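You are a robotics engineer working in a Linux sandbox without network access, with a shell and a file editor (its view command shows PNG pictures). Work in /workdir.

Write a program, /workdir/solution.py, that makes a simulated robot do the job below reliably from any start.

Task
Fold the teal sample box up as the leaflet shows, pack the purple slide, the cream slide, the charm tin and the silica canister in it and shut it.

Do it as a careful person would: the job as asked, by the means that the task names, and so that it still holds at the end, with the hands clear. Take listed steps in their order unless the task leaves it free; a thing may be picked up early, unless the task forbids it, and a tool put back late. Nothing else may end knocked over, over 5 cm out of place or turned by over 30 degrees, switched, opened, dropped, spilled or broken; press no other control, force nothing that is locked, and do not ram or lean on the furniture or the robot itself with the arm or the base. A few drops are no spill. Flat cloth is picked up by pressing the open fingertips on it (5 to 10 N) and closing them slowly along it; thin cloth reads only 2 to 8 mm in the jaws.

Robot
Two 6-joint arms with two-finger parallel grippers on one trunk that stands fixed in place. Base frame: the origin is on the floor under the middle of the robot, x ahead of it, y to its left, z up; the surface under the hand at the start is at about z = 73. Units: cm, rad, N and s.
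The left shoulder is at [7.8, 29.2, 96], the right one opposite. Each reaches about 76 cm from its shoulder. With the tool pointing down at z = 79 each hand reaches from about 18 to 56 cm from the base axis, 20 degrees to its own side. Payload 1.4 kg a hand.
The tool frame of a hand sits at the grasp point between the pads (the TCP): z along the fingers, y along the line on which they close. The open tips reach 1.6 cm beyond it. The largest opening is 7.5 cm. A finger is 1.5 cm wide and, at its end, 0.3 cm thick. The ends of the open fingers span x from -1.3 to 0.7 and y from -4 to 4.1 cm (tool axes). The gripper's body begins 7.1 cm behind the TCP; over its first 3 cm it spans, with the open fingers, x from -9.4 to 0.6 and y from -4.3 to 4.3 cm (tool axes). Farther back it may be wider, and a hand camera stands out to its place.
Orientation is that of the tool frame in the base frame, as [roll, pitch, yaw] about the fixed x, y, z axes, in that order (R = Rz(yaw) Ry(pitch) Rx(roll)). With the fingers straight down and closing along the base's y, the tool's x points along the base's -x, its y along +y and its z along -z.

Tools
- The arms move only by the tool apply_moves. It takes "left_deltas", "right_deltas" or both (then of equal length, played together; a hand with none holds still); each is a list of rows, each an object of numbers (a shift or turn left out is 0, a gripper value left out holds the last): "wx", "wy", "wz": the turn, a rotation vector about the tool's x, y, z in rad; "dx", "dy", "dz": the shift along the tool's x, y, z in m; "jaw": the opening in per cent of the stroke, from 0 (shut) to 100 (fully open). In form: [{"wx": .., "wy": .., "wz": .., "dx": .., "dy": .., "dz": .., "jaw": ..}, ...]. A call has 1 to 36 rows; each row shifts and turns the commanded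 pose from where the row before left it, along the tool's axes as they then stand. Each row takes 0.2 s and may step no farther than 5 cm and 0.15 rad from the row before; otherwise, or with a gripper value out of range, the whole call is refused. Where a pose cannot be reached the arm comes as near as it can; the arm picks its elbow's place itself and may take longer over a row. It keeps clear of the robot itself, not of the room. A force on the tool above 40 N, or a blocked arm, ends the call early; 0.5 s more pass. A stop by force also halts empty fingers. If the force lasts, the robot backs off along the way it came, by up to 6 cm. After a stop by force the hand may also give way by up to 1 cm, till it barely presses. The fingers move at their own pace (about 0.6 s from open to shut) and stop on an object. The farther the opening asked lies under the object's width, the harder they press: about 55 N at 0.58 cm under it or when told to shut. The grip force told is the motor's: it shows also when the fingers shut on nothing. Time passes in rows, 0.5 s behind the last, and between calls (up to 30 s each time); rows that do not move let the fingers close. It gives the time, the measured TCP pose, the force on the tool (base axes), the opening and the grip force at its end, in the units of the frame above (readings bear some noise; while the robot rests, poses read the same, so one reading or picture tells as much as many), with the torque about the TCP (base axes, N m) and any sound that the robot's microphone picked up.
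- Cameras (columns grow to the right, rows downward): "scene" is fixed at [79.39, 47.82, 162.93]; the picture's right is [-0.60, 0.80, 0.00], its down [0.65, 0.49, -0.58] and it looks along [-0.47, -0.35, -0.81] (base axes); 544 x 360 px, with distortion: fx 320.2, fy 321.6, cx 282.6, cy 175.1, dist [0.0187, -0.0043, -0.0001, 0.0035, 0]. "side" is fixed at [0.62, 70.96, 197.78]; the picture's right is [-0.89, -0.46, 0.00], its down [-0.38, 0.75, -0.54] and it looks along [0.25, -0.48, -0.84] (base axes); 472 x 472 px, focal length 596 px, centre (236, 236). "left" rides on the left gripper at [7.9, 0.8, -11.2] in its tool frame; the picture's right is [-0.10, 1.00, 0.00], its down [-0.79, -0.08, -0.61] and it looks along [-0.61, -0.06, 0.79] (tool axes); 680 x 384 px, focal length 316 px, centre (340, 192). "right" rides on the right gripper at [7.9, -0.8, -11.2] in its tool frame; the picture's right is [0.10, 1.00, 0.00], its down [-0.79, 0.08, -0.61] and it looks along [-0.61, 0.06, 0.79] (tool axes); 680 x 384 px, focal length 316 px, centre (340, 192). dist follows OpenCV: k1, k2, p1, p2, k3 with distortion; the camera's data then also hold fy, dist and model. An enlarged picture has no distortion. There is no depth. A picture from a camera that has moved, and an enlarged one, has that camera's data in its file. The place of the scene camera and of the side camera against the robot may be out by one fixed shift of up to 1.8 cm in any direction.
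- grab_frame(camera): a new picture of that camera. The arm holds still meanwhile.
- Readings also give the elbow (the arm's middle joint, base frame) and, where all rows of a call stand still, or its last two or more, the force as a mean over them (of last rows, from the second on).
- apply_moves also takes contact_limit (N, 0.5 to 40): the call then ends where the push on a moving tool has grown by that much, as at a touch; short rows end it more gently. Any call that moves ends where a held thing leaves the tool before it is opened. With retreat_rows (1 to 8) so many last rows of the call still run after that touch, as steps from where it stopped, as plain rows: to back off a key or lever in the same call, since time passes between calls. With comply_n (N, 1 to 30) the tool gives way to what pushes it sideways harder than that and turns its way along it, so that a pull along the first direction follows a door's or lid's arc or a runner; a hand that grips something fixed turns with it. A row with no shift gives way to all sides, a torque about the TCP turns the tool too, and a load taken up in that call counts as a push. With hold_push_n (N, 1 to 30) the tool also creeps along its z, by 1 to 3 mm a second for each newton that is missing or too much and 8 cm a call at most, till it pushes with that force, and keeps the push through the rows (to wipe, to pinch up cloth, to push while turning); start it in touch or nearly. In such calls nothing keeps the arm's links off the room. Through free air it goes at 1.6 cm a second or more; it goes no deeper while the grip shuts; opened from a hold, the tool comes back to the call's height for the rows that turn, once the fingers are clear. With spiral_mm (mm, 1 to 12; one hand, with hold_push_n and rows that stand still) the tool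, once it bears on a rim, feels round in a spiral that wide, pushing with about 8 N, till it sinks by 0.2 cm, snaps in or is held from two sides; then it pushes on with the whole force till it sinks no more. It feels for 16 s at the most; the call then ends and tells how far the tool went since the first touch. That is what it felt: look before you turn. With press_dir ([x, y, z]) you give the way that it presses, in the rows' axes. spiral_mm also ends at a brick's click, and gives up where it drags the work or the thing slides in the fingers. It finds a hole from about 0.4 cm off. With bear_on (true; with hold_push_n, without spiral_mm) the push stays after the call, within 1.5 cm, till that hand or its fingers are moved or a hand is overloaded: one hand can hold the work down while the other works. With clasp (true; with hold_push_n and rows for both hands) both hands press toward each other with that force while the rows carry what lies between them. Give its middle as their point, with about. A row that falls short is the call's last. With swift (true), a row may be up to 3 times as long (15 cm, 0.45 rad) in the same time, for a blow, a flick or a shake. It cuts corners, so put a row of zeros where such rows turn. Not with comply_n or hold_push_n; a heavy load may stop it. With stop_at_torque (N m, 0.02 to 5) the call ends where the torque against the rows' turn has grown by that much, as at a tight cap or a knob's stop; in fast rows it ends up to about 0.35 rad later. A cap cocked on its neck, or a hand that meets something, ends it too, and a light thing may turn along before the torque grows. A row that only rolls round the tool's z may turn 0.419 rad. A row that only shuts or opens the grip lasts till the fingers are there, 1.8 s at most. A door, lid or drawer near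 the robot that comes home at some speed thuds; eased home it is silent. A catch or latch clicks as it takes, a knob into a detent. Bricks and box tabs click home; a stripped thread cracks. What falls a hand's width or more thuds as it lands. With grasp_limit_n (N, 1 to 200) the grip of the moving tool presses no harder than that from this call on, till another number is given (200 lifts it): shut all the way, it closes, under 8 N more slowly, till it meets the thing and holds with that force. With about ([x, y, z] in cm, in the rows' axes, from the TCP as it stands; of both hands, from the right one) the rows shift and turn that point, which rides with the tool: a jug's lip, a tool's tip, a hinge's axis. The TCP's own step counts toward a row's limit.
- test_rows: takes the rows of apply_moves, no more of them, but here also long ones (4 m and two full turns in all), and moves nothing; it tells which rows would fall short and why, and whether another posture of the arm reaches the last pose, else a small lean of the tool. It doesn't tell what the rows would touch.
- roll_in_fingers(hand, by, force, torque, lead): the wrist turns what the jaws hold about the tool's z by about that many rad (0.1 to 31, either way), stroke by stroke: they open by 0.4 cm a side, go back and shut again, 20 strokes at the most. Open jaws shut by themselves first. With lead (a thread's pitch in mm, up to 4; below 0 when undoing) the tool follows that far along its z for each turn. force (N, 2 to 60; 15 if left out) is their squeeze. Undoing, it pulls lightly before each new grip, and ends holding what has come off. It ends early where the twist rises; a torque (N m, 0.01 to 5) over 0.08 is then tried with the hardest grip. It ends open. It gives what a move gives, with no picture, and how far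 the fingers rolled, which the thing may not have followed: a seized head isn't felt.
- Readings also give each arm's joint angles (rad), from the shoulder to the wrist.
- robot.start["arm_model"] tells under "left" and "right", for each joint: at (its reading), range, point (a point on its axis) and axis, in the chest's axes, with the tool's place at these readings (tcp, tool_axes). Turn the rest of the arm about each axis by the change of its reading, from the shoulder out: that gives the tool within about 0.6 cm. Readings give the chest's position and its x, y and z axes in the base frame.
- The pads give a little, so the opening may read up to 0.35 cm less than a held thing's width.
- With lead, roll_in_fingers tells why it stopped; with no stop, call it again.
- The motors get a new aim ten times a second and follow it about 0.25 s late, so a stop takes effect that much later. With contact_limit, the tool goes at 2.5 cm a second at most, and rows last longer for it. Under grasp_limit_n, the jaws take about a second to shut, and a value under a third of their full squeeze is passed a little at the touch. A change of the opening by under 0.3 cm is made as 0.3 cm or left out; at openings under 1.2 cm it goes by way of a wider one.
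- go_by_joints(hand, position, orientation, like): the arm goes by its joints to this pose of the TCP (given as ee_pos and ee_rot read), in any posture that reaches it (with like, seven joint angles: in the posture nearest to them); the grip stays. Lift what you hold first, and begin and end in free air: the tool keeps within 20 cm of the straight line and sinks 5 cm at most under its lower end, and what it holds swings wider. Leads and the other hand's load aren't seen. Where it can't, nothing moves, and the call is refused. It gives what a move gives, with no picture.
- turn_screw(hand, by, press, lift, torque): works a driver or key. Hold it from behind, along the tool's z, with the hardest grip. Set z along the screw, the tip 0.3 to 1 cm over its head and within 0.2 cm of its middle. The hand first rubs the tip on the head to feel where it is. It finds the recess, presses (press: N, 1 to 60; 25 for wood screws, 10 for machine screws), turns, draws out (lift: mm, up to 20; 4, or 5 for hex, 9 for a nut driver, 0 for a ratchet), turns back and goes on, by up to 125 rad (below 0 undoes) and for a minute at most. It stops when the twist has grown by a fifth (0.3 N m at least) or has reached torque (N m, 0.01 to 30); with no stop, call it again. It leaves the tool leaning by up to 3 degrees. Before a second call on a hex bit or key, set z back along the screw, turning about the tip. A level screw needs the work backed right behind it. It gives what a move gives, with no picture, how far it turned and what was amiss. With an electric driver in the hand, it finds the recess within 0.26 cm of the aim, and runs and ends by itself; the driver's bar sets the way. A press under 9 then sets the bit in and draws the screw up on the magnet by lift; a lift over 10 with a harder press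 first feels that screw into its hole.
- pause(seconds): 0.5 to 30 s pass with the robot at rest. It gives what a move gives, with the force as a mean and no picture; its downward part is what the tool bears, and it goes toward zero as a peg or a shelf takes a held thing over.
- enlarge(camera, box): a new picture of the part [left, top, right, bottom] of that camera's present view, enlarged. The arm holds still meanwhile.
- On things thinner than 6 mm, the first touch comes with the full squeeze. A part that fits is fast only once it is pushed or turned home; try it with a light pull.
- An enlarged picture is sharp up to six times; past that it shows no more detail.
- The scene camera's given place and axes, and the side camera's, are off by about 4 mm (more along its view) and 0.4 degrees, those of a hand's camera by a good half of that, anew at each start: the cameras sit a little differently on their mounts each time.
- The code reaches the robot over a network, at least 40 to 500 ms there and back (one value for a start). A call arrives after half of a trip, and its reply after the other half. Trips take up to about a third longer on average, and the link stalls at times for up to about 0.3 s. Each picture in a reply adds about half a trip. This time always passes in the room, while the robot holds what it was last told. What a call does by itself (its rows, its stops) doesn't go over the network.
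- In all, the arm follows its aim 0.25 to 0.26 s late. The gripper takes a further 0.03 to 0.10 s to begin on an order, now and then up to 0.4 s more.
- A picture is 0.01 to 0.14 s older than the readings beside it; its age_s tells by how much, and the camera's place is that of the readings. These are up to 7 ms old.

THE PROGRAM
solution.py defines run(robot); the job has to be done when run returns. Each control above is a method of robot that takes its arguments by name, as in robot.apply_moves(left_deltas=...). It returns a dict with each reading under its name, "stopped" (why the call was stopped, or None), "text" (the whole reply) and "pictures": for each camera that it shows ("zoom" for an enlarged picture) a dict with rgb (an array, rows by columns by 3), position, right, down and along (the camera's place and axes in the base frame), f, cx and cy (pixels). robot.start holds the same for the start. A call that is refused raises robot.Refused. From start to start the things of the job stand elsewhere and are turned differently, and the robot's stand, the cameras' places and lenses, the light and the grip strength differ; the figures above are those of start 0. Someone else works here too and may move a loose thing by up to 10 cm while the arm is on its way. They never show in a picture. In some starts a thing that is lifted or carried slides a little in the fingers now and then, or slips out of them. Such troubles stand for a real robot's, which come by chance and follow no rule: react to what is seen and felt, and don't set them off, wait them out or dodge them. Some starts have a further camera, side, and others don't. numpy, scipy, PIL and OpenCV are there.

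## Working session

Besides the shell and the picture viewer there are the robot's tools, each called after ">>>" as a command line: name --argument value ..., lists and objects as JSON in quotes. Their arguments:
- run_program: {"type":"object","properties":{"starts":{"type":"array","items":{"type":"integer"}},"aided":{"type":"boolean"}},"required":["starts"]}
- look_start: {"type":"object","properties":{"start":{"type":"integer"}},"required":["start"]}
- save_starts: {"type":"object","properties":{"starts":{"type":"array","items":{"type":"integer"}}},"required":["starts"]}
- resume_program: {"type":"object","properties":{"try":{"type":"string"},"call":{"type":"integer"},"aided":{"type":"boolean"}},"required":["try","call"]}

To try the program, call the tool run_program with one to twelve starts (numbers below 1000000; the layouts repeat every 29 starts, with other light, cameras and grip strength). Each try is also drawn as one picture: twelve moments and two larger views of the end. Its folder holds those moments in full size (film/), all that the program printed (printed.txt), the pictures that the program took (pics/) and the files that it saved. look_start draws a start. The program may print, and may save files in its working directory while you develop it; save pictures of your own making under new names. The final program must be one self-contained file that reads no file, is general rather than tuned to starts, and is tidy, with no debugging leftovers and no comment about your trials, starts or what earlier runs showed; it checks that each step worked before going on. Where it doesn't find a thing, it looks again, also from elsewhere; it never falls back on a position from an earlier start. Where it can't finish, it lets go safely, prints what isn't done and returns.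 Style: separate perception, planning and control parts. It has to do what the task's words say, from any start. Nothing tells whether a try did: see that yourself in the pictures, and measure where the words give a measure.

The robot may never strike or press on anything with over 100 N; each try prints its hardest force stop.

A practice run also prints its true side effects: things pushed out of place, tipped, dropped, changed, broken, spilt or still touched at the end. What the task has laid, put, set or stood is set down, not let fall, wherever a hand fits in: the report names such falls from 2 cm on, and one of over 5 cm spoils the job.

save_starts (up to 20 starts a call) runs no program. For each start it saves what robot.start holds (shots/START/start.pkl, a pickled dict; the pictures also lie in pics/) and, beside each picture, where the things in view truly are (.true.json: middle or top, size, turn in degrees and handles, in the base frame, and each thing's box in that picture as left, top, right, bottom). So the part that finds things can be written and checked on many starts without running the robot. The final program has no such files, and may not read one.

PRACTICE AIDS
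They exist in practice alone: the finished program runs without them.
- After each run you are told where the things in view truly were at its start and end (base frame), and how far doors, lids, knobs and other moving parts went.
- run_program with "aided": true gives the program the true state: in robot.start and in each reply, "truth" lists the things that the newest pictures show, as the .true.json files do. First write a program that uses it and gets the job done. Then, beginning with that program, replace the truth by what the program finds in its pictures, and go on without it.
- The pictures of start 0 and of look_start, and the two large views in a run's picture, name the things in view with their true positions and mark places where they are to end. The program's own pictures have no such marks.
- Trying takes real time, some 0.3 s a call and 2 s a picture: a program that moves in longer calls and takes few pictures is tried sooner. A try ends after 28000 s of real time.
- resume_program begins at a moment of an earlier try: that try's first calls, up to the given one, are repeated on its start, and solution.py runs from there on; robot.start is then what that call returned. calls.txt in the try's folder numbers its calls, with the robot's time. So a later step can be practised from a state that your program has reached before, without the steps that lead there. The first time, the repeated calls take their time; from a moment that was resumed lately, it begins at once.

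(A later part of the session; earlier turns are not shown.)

```bash
cd /workdir && ls && wc -l src/*.py && ls runs | tail -20
```

```text
__pycache__
dev
mk.sh
pics
runs
shots
solution.py
src
start0
tmp
   413 src/a_geometry.py
   616 src/b_perception.py
   776 src/c_planning.py
   150 src/d_control.py
   281 src/e_worker.py
   221 src/f_task.py
  2457 total
097_start2
097_start3
097_start9
098_start0
098_start1
098_start3
098_start7
099_start1
099_start4
100_start1
101_start1
101_start11
101_start3
101_start7
102_start0
102_start2
102_start3
102_start5
102_start6
102_start8
```

```bash
cd /workdir && cat src/e_worker.py
```

```text
# ======================================================================================================
# Control: strokes made with an eye on the box and the samples
# ======================================================================================================

SIDES = dict(zip(HANDS, (1, -1)))
PARKED = {hand: pose((30, 36 * s, 98), tool_axes(-EZ, -EX)) for hand, s in SIDES.items()}
OVERLOOKS = [((30, 14, 102), (0.15, 0, -1), (-1, 0, 0)), ((44, 16, 104), (0.45, -0.35, -1), (0.3, 1, 0)),
             ((36, 8, 90), (0.2, -0.3, -1), (-1, -0.6, 0)), ((46, 26, 104), (0.5, 0.2, -1), (-0.2, -1, 0)),
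             ((50, 34, 98), (0.4, 0, -1), (-1, 0, 0)), ((30, 26, 102), (0, 0, -1), (0, -1, 0)),
             ((30, 36, 98), (0, 0, -1), (-1, 0, 0))]
PATCHES = lifted(list(itertools.product((68, 52, 36), (-10, -30, -50, 10, 30, 50))), TABLE)


class Unreachable(Unfinished):
    """No stroke of the kind can be made."""


class Worker:
    def __init__(self, robot):
        self.belief = Belief(robot.start)
        self.arms = Arms(robot, self.belief)
        self.view = self.table = None
        self.samples = {}
        self.other_shapes = []
        self.tried = []

    @property
    def box(self):
        return self.belief.box

    @property
    def obstacles(self):
        fixed = self.table.obstacles if self.table else np.zeros((0, 3))
        return np.vstack([fixed, *(thing.cloud() for thing in (*self.samples.values(), *self.other_shapes))])

    def things_besides(self, name):
        return np.vstack([self.table.obstacles, *(sample.cloud() for sample in self.samples.values() if sample.name != name)])

    # Free air

    def route(self, hand, start, goal):
        idle = Aim(self.arms.tool(other(hand)), self.arms.openings[other(hand)])
        things = np.vstack([self.box.cloud(), self.obstacles, hand_points(idle)])
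        return route(self.belief.arms[hand], start, goal, things, 7 if self.arms.carrying[hand] else 3)

    def go(self, hand, aim):
        self.arms.travel(hand, self.route(hand, self.arms.tool(hand), aim.pose), aim)

    def park(self, *hands):
        for hand in hands:
            if gap(self.arms.tool(hand), PARKED[hand])[0] > 3:
                self.go(hand, Aim(PARKED[hand], FULL_OPENING))

    def withdraw(self):
        """Lets go of any card and takes both hands away, the higher one first."""
        for hand in sorted(HANDS, key=lambda hand: -self.arms.tool(hand)[2, 3]):
            tool, opening = self.arms.tool(hand), min(self.arms.openings[hand] + 1.2, FULL_OPENING)
            for aim in (Aim(tool, opening, wait=3), Aim(self.route(hand, tool, PARKED[hand])[0], opening)):
                with contextlib.suppress(Stopped):
                    self.arms.follow(hand, [aim])
            with contextlib.suppress(Stopped):
                self.park(hand)

    # Choosing strokes

    def path(self, strokes, most, back=True):
        """The poses of one hand's strokes, with the ways to them and back, thinned out."""
        hand = strokes[0].hand
        last, aims = self.arms.tool(hand), []
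        for stroke in strokes:
            aims += [Aim(T, 0) for T in self.route(hand, last, stroke.aims[0].pose)[:-1]] + stroke.aims
            last = aims[-1].pose
        aims += [Aim(T, 0) for T in self.route(hand, last, PARKED[hand]) if back]
        poses = self.belief.arms[hand].tool(commanded_joints(self.belief, hand, aims)[0])
        return list(poses[np.unique(np.linspace(0, len(poses) - 1, most).round().astype(int))])

    def first_allowed(self, plans):
        """The first plan, a row of strokes for one hand, that the robot can follow with the other hand parked."""
        for strokes in plans[:12]:
            self.park(other(strokes[0].hand))
            if self.arms.allows({strokes[0].hand: self.path(strokes, 34)}):
                return strokes
        raise Unreachable("a hand cannot get there")

    def choose(self, strokes):
        return self.first_allowed([[stroke] for stroke in ranked(self.belief, strokes, self.obstacles, 12)])[0]

    def choose_held(self, strokes, holding):
        self.park(*HANDS)
        for stroke, hold in itertools.islice(best_pairs(self.belief, strokes, holding, self.obstacles), 25):
            self.arms.set_fingers(stroke.hand, stroke.widest)
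            if self.arms.allows({hold.hand: self.path([hold], 8, False), stroke.hand: self.path([stroke], 28)}):
                return stroke, hold
        raise Unreachable("the two hands cannot get there together")

    # Making strokes

    def begin(self, stroke):
        """Takes a hand to its stroke, looks once more, and returns the aims moved to where the box is."""
        planned = stroke.aims[0].box.place
        self.go(stroke.hand, stroke.aims[0])
        lost = not self.look(stroke.hand) and (mismatch(self.view, self.box) > (0.25, 0.6)).any()
        distance, angle = gap(planned, self.box.place)
        if lost or distance > 3.5 or angle > 0.2:
            raise Stopped("the box has moved")
        return displaced(stroke, self.box.place @ inverse(planned)).aims

    def varied(self, strokes):
        """The strokes, with less merit for those that are like one made before."""
        for stroke in strokes:
            stroke.merit -= 0.4 * sum(stroke.is_like(earlier) for earlier in self.tried)
            yield stroke

    def make(self, strokes):
        stroke = self.choose(self.varied(strokes))
        self.tried.append(stroke)
        self.arms.follow(stroke.hand, self.begin(stroke))

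    def make_held(self, strokes, spots, press=20):
        """Makes a stroke while the other hand pins the box down at one of the spots."""
        spots = [spot for spot in spots if self.table.inset(self.box.point(*spot)) > 2.5]
        stroke, hold = self.choose_held(self.varied(strokes), lambda hand: holding_strokes(self.box, hand, spots, press))
        self.tried.append(stroke)
        pinning = self.begin(hold)
        self.arms.follow(hold.hand, pinning)
        self.arms.follow(stroke.hand, self.begin(stroke))
        self.park(stroke.hand)
        self.arms.follow(hold.hand, pinning[-2::-1])

    # Looking

    def look(self, hand, anywhere=False):
        self.view = self.arms.view(hand)
        return self.belief.update(self.view, anywhere)

    def look_at(self, points, distances, liking, earlier):
        """Looks at some points from a side that is not among the earlier ones, and adds it to these."""
        def merits(lines):
            return liking(lines) - sum(2 * np.exp(8 * (lines @ line - 1)) for line in earlier)

        stroke = self.choose(viewing_strokes(self.belief, self.box, points, self.box.cloud()[::25], distances, merits))
        self.go(stroke.hand, stroke.aims[0])
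        fit = self.look(stroke.hand)
        earlier.append(unit(self.view.pose[:3, 3] - points.mean(0)))
        return fit

    def inspect(self, before, expected, *watched):
        """Finds out where the box lies and how far the creases are folded that a move should have bent.

        It looks from one side after another till the watched creases are made out, as expected or as before.
        """
        expected, watched, earlier = dict(expected), list(watched), []
        self.other_shapes = [self.box.folded({name: before[name] + share * (expected[name] - before[name]) for name in expected})
                             for share in (0, 0.33, 0.67, 1)]
        for guess, doubt in ((expected, 0), (expected, 0.3), (before, 0.3), (before, 0.3)) * 2:
            self.belief.loosen("place", (1, 1, 3))
            for name in expected:
                self.belief.expect({name: guess[name]}, 5 + doubt * abs(expected[name] - before[name]))
            box, name = self.box, watched[0] if watched else "base"
            fit = self.look_at(moved(box.frames[name], SURFACES[name][::3]), (22, 28), partial(telling, box, name), earlier)
            for name in [name for name in watched if fit and fit.shows(name) and (self.belief.spread(name) < 2.5 or len(earlier) > 1)]:
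                watched.remove(name)
                del expected[name]
            if fit and not watched:
                self.other_shapes = []
                return
        raise Unfinished("the box cannot be made out")

    def survey(self):
        """Finds the blank, learns the arms' errors from it, maps the table and finds the samples."""
        views, found = [], False
        for hand in HANDS * 2:
            if found and len(views) >= 2 * len(OVERLOOKS):
                break
            self.park(other(hand))
            for place, fingers, camera in np.array(OVERLOOKS) * (1, SIDES[hand], 1):
                self.go(hand, Aim(pose(place, tool_axes(fingers, camera)), FULL_OPENING))
                found = bool(self.look(hand, not found)) or found
                views.append(self.view)
        if not found:
            raise Unfinished("the box is not to be seen")
        for view in views:
            self.belief.locate(view)
        self.table = Table(views, self.box.cloud())
        for sample in SAMPLES:
            self.samples[sample.name] = self.sighted(views, sample) or self.search(sample, views)
        self.table = Table(views, np.vstack([thing.cloud() for thing in (self.box, *self.samples.values())]))

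    def sighted(self, views, sample):
        others = [known for name, known in self.samples.items() if name != sample.name]
        return best_sighting(views, self.box, sample, lambda seen: (
            self.table.inset(seen.spine()).min() > -5 and all(known.room(seen.spine()) > 0 for known in others)))

    def search(self, sample, views):
        """Looks for a sample where it was last, then further and further from there; adds the views taken."""
        patches, earlier = PATCHES[self.table.inset(PATCHES) > -5], []
        if sample.place is not None:
            last = sample.spine().mean(0)
            patches = [last] * 3 + sorted(patches, key=lambda patch: np.linalg.norm(patch - last))
        for i, patch in enumerate(patches):
            close = sample.place is not None and i < 2
            with contextlib.suppress(Unreachable):
                self.look_at(patch + BALL * (sample.radius + 4 * sample.is_slide if close else 9) * (1, 1, 0.3),
                             (20, 25) if close else (27, 32), lambda lines: 4 * lines[:, 2], earlier if close else [])
                views.append(self.view)
                if seen := self.sighted([self.view], sample):
                    return seen
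        raise Unfinished(f"the {sample.name} is not to be seen")

    def find(self, name):
        self.samples[name] = self.search(self.samples[name], [])
        return self.samples[name]

    # Moving things

    def drag(self, goal):
        """Slides the box to a place with a fingertip of each hand."""
        box, rows = self.box, (-17 if self.box.angles["front"] < 20 else -2, 22)
        ends = []
        for hand, y in zip(HANDS, rows if box.direction(EY)[1] < 0 else rows[::-1]):
            spots = [(x, y) for x in (0, 4, -4, 7, -7)
                     if min(self.table.inset(shape.point(x, y)) for shape in (box, box.at(goal))) > 2]
            ends.append(ranked(self.belief, dragging_strokes(box, hand, spots, goal), self.obstacles, 12))
        self.park(*HANDS)
        for pair in sorted(itertools.product(*ends), key=lambda pair: -pair[0].merit - pair[1].merit
                           - comfort(arm_room(self.belief, *pair), 7))[:12]:
            if self.arms.allows({stroke.hand: self.path([stroke], 18, False) for stroke in pair}):
                return self.arms.pass_through({stroke.hand: self.begin(stroke) for stroke in pair})
        raise Unreachable("the box cannot be slid")

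    def holds_something(self, hand):
        return 1.5 < self.arms.openings[hand] < FULL_OPENING - 0.8

    def carry(self, sample, places, into_box):
        """Takes a sample to one of the places, if it can; where it then is remains to be seen."""
        del self.samples[sample.name]
        try:
            grasp, setting = self.first_allowed(best_carriages(self.belief, self.box, sample, places, self.obstacles, into_box))
            self.go(grasp.hand, grasp.aims[0])
            self.look(grasp.hand)
            if unit(self.view.pose[:3, 3] - sample.spine().mean(0))[2] > 0.6:
                seen = self.sighted([self.view], sample)
                if seen and np.linalg.norm(seen.spine() - sample.spine(), axis=1).max() < 2.5:
                    grasp = displaced(grasp, flat_pose(*seen.place) @ inverse(flat_pose(*sample.place)))
                    sample = seen
                elif self.view.bares(sample.cloud()) > 0.9:
                    return
            if self.take_up(grasp) and self.set_down(setting, into_box, grasp):
                sample = sample.at(place_of(setting.aims[2].pose @ inverse(grasp.aims[2].pose) @ flat_pose(*sample.place)))
        finally:
            self.arms.carrying = dict.fromkeys(HANDS, False)
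            self.samples[sample.name] = sample

    def take_up(self, grasp):
        self.arms.follow(grasp.hand, grasp.aims[:4])
        self.arms.carrying[grasp.hand] = self.holds_something(grasp.hand)
        if not self.arms.carrying[grasp.hand]:
            self.arms.follow(grasp.hand, grasp.aims[2::-1])
            return False
        with contextlib.suppress(Stopped):
            self.arms.follow(grasp.hand, grasp.aims[4:])
        return self.holds_something(grasp.hand)

    def set_down(self, setting, into_box, grasp):
        """Returns whether the sample got there. If its way is barred twice, it goes back to where it was taken."""
        hand = setting.hand
        for stroke in (setting, setting, replace(grasp, aims=grasp.aims[::-1])):
            with contextlib.suppress(Stopped):
                if into_box and stroke is setting:
                    aims = self.begin(stroke)
                else:
                    aims = stroke.aims
                    self.go(hand, aims[0])
                if self.holds_something(hand):
                    self.arms.follow(hand, aims)
                    return stroke is setting
            if not self.holds_something(hand) or self.arms.told_openings[hand] > 0:
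                break
        raise Stopped("the sample has left the fingers")
```

```bash
cd /workdir && cat src/f_task.py
```

```text
# ======================================================================================================
# The task
# ======================================================================================================

TRIES = 4
PIN_SPOTS = list(itertools.product((-4, 0, 4), (-17, -11, -5, 5, 11, 17)))


class Job(Worker):
    """The leaflet's steps. Each is repeated till a look shows that it has worked."""

    def repeat(self, what, done, move, expected, *watched, failed=None):
        for _ in range(TRIES):
            before = self.box.angles
            if done(before):
                return
            try:
                move()
            except Stopped:
                self.withdraw()
            self.inspect(before | (failed or {}), expected, *watched)
        if not done(self.box.angles):
            raise Unfinished(what)

    def bring(self, kinds, barred):
        """Slides the box to the station that suits some kinds of strokes best, unless they go about as well where it lies."""
        def worth(place):
            bests = [ranked(self.belief, kind(self.box.at(place)), self.obstacles, 6) for kind in kinds]
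            return sum(best[0].merit if best else -6 for best in bests) - sum(3 for x in barred if abs(x - place[0]) < 1.2)

        def suits(enough, _=None):
            place = place_of(self.box.place)
            return abs(place[1] - places[0, 1]) < 3 and abs(wrapped(place[2] - places[0, 2])) < 5 and worth(place) > enough

        places = stations(self.box, self.table)
        if not suits(-0.6):
            worths = np.array([worth(place) for place in places])
            best = np.argmax(np.convolve(np.pad(worths, 1, "edge"), (1, 2, 1), "valid") - abs(places[:, 0] - 40.5) / 5)
            with contextlib.suppress(Unfinished):
                self.repeat("the box cannot be slid", partial(suits, worths[best] - 0.5), lambda: self.drag(places[best]), {})

    def work(self, kind, spots=None, press=20, then=()):
        """Makes a stroke of some kind, at a place that suits it and those that then follow; spots are for pinning."""
        barred = []
        for last in (False, False, True):
            self.bring((kind, *then), barred)
            try:
                return self.make_held(kind(self.box), spots, press) if spots else self.make(kind(self.box))
            except Unreachable:
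                if last:
                    raise
                barred.append(self.box.place[0, 3])

    def far_first(self, kind):
        return sorted((kind + "+", kind + "-"), key=lambda name: -self.box.crease(name)[0][0])

    def move_sample(self, name, places, done, into_box=False):
        for _ in range(TRIES + 1):
            sample = self.find(name)
            if done(sample):
                return
            try:
                self.carry(sample, places(sample), into_box)
            except Stopped:
                self.withdraw()
        if not done(self.find(name)):
            raise Unfinished(f"the {name} cannot be moved")

    def put_aside(self, name, room):
        """Sets a sample down within easy reach, where it has this room."""
        sample = self.find(name)
        places = resting_places(self.belief, sample, self.table, np.vstack([self.things_besides(name), self.box.cloud()]), room)
        self.move_sample(name, lambda _: places,
                         lambda seen: any(seen.distance(seen.at(place)) < 2.2 for _, place in places))

    def make_room(self):
        room = work_zone(self.box, stations(self.box, self.table))
        for name in list(self.samples):
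            if room(self.samples[name]) < 0:
                self.put_aside(name, room)

    def sweep(self, name, spots, places, outermost=None, **how):
        """Folds a panel up. If it lies flat, its free edge is first raised far enough for a finger to get under it."""
        outermost = outermost or name
        bent = FRONT if name == "front" else [name]
        sweeps = partial(sweeping_strokes, name=name, places=places, outermost=outermost, **how)

        def lifts(box):
            return lifting_strokes(box, outermost, places) if self.table.inset(box.crease(outermost)[0]) > 1.5 else ()

        self.repeat(f"the {outermost} cannot be raised", lambda now: sum(now[crease] for crease in bent) > 6.5,
                    lambda: self.work(lifts, then=[sweeps]), dict.fromkeys(bent, 10 / len(bent)), outermost)
        self.work(sweeps, spots)

    def fold_sides(self):
        for side in self.far_first("side"):
            wanted = iter((84.5, 84.5, 82, 79, 76))
            self.repeat(f"the {side} wall does not stand", lambda now: now[side] > next(wanted),
                        lambda: self.sweep(side, PIN_SPOTS, (-4.5, 0, 4.5), end=139, depth=1.2, presses=(10, 18, 25, 31)),
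                        {side: 87} | dict.fromkeys(children(side), -14), side)

    def right_sides(self):
        for side in ("side+", "side-"):
            with contextlib.suppress(Unfinished):
                self.repeat("", lambda now: now[side] > 85,
                            lambda: self.work(partial(righting_strokes, side=side), PIN_SPOTS), {side: 88}, side)

    def fold_ears(self):
        for ear in [ear for side in self.far_first("side")[::-1] for ear in children(side)]:
            side = PANELS[ear].parent
            self.repeat(f"the {ear} does not stay in", lambda now: now[ear] > 87,
                        lambda: self.work(partial(ear_strokes, name=ear, end=174), PIN_SPOTS), {ear: 93, side: 85}, ear, side)
        self.right_sides()

    def fold_front(self):
        spots = [(x, y) for x, y in PIN_SPOTS if y > 0]
        self.repeat("the front wall does not rise", lambda now: now["front"] > 28,
                    lambda: self.sweep("front", spots, (-1.5, 0, 1.5), "inner", end=92, depth=4.2, tilts=(55, 50, 45)),
                    {"front": 44, "top": 11, "inner": 3, "side+": 84, "side-": 84}, "front", "side+", "side-")
        self.right_sides()
        self.arms.clicks = 0
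        self.repeat("the inner wall does not stay rolled in", lambda now: now["front"] > 82 and now["top"] + now["inner"] > 160,
                    lambda: self.work(rolling_strokes, spots),
                    {"front": 89.5, "top": 71, "inner": 108, "side+": 89, "side-": 89}, "front")
        self.belief.expect(dict.fromkeys(("front", "side+", "side-", "front ear+", "front ear-"), 89.7), 1)
        places = itertools.cycle((0, 4, -4))
        self.repeat("the tabs do not click home", lambda _: self.arms.clicks >= 2,
                    lambda: self.make(seating_strokes(self.box, next(places))), {"top": 78, "inner": 101})
        with contextlib.suppress(Stopped):
            self.make(pressing_strokes(self.box, -7.0, RIM + 0.3, 15, (*FRONT, "base")))
        self.belief.expect({"front": 89.7, "top": 83, "inner": 96.5}, 1)

    def fold_lid(self):
        spots = list(itertools.product((-5, 0, 5), (11, 16, 21)))
        for wing in self.far_first("wing"):
            self.repeat(f"the {wing} does not stand", lambda now: now[wing] > 89,
                        lambda: self.sweep(wing, spots, (-1, 0, 1), end=172, depth=1.4), {wing: 94}, wing)
        spots = list(itertools.product((-7, -4, 4, 7), (16.5, 18.5)))
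        self.repeat("the flap does not stay bent", lambda now: now["flap"] > 40,
                    lambda: self.sweep("flap", spots, (-3, 0, 3), end=104, depth=1.4), {"flap": 54}, "flap")
        floor = list(itertools.product((-4, 0, 4), (-4, -2, 0)))
        self.repeat("the back wall does not rise", lambda now: now["back"] > 24,
                    lambda: self.work(raising_strokes, floor, 12), {"back": 33, "lid": 2, "flap": 54}, "back")

    def pack(self, name):
        """Puts a sample into the box, by way of a handier place if need be."""
        def put_in():
            self.move_sample(name, lambda sample: slot_places(self.box, sample, self.things_besides(name)),
                             lambda sample: is_packed(self.box, sample) and leaves_room(self.box, sample), True)

        try:
            try:
                put_in()
            except Unreachable:
                if not is_packed(self.box, self.samples[name], -0.5):
                    self.put_aside(name, lambda sample: sample.room(self.box.cloud()) - 6)
                    put_in()
        except Unfinished:
            if not is_packed(self.box, self.samples[name], -0.5):
                raise

    def over_flap(self, hand):
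        """Takes a hand over the lid's front corner, looks there, and returns the aims that tuck the flap in."""
        self.arms.set_fingers(hand, 5.8)
        tucks = ranked(self.belief, tucking_strokes(self.box, hand), self.obstacles)
        tuck = next((tuck for tuck in tucks if self.arms.allows({hand: self.path([tuck], 30, False)})), None)
        if not tuck:
            raise Unreachable("the flap cannot be reached")
        above = tuck.aims[0]
        self.go(hand, replace(above, pose=shifted(above.pose, 10 * self.box.direction(-EY))))
        self.arms.follow(hand, [replace(above, wait=2)])
        self.look(hand)
        return min(tucking_strokes(self.box, hand), key=lambda tuck: np.dot(gap(tuck.aims[0].pose, above.pose), (1, 20))).aims

    def tuck(self):
        """One hand pushes the lid half way over and then backs the wall; the other guides the flap in."""
        stroke, hold = self.choose_held(shutting_strokes(self.box), lambda hand: rim_holding_strokes(self.box, hand))
        pusher, tucker = stroke.hand, hold.hand
        pinning = self.begin(hold)
        self.arms.follow(tucker, pinning)
        pushing = self.begin(stroke)
        self.arms.follow(pusher, pushing)
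        self.arms.follow(tucker, pinning[-2::-1])
        self.belief.expect({"back": 90}, 1.5)
        self.belief.expect({"lid": 52, "flap": self.box.angles["flap"]}, 4)
        tucking = self.over_flap(tucker)
        going, backing = backing_aims(self.box, pushing[-1], tucking[3:])
        self.arms.follow(tucker, tucking[:3])
        self.arms.follow(pusher, going)
        self.arms.pass_through({tucker: tucking[3:], pusher: backing})
        self.arms.follow(pusher, [raised(backing[-1], 8)])

    def shut(self):
        self.samples.clear()
        self.repeat("the flap is not tucked in", lambda now: now["back"] + now["lid"] > 162, self.tuck,
                    {"back": 87, "lid": 82, "flap": 93}, "lid", failed={"back": 49, "lid": 41, "flap": 62})
        self.repeat("the lid is not down", lambda now: now["back"] + now["lid"] > 177, lambda: self.make(
            pressing_strokes(self.box, -3, self.box.point(0, 24, 0, "lid")[2] - TABLE, 10, (*LID, *FRONT))),
            {"back": 88, "lid": 93}, "lid")

    def steps(self):
        return [("finding the things", self.survey), ("making room", self.make_room),
                ("the side walls", self.fold_sides), ("the ears", self.fold_ears), ("the front wall", self.fold_front),
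                ("the lid", self.fold_lid), *((f"packing the {s.name}", partial(self.pack, s.name)) for s in SAMPLES),
                ("shutting the box", self.shut)]


def run(robot):
    job = Job(robot)
    steps = job.steps()
    try:
        while steps:
            steps[0][1]()
            steps.pop(0)
        job.park(*HANDS)
        print("The box is folded, packed and shut.")
    except (Unfinished, Stopped, robot.Refused) as trouble:
        job.withdraw()
        print(f"Stopped: {trouble}. Not done: {', '.join(name for name, _ in steps)}.")
```

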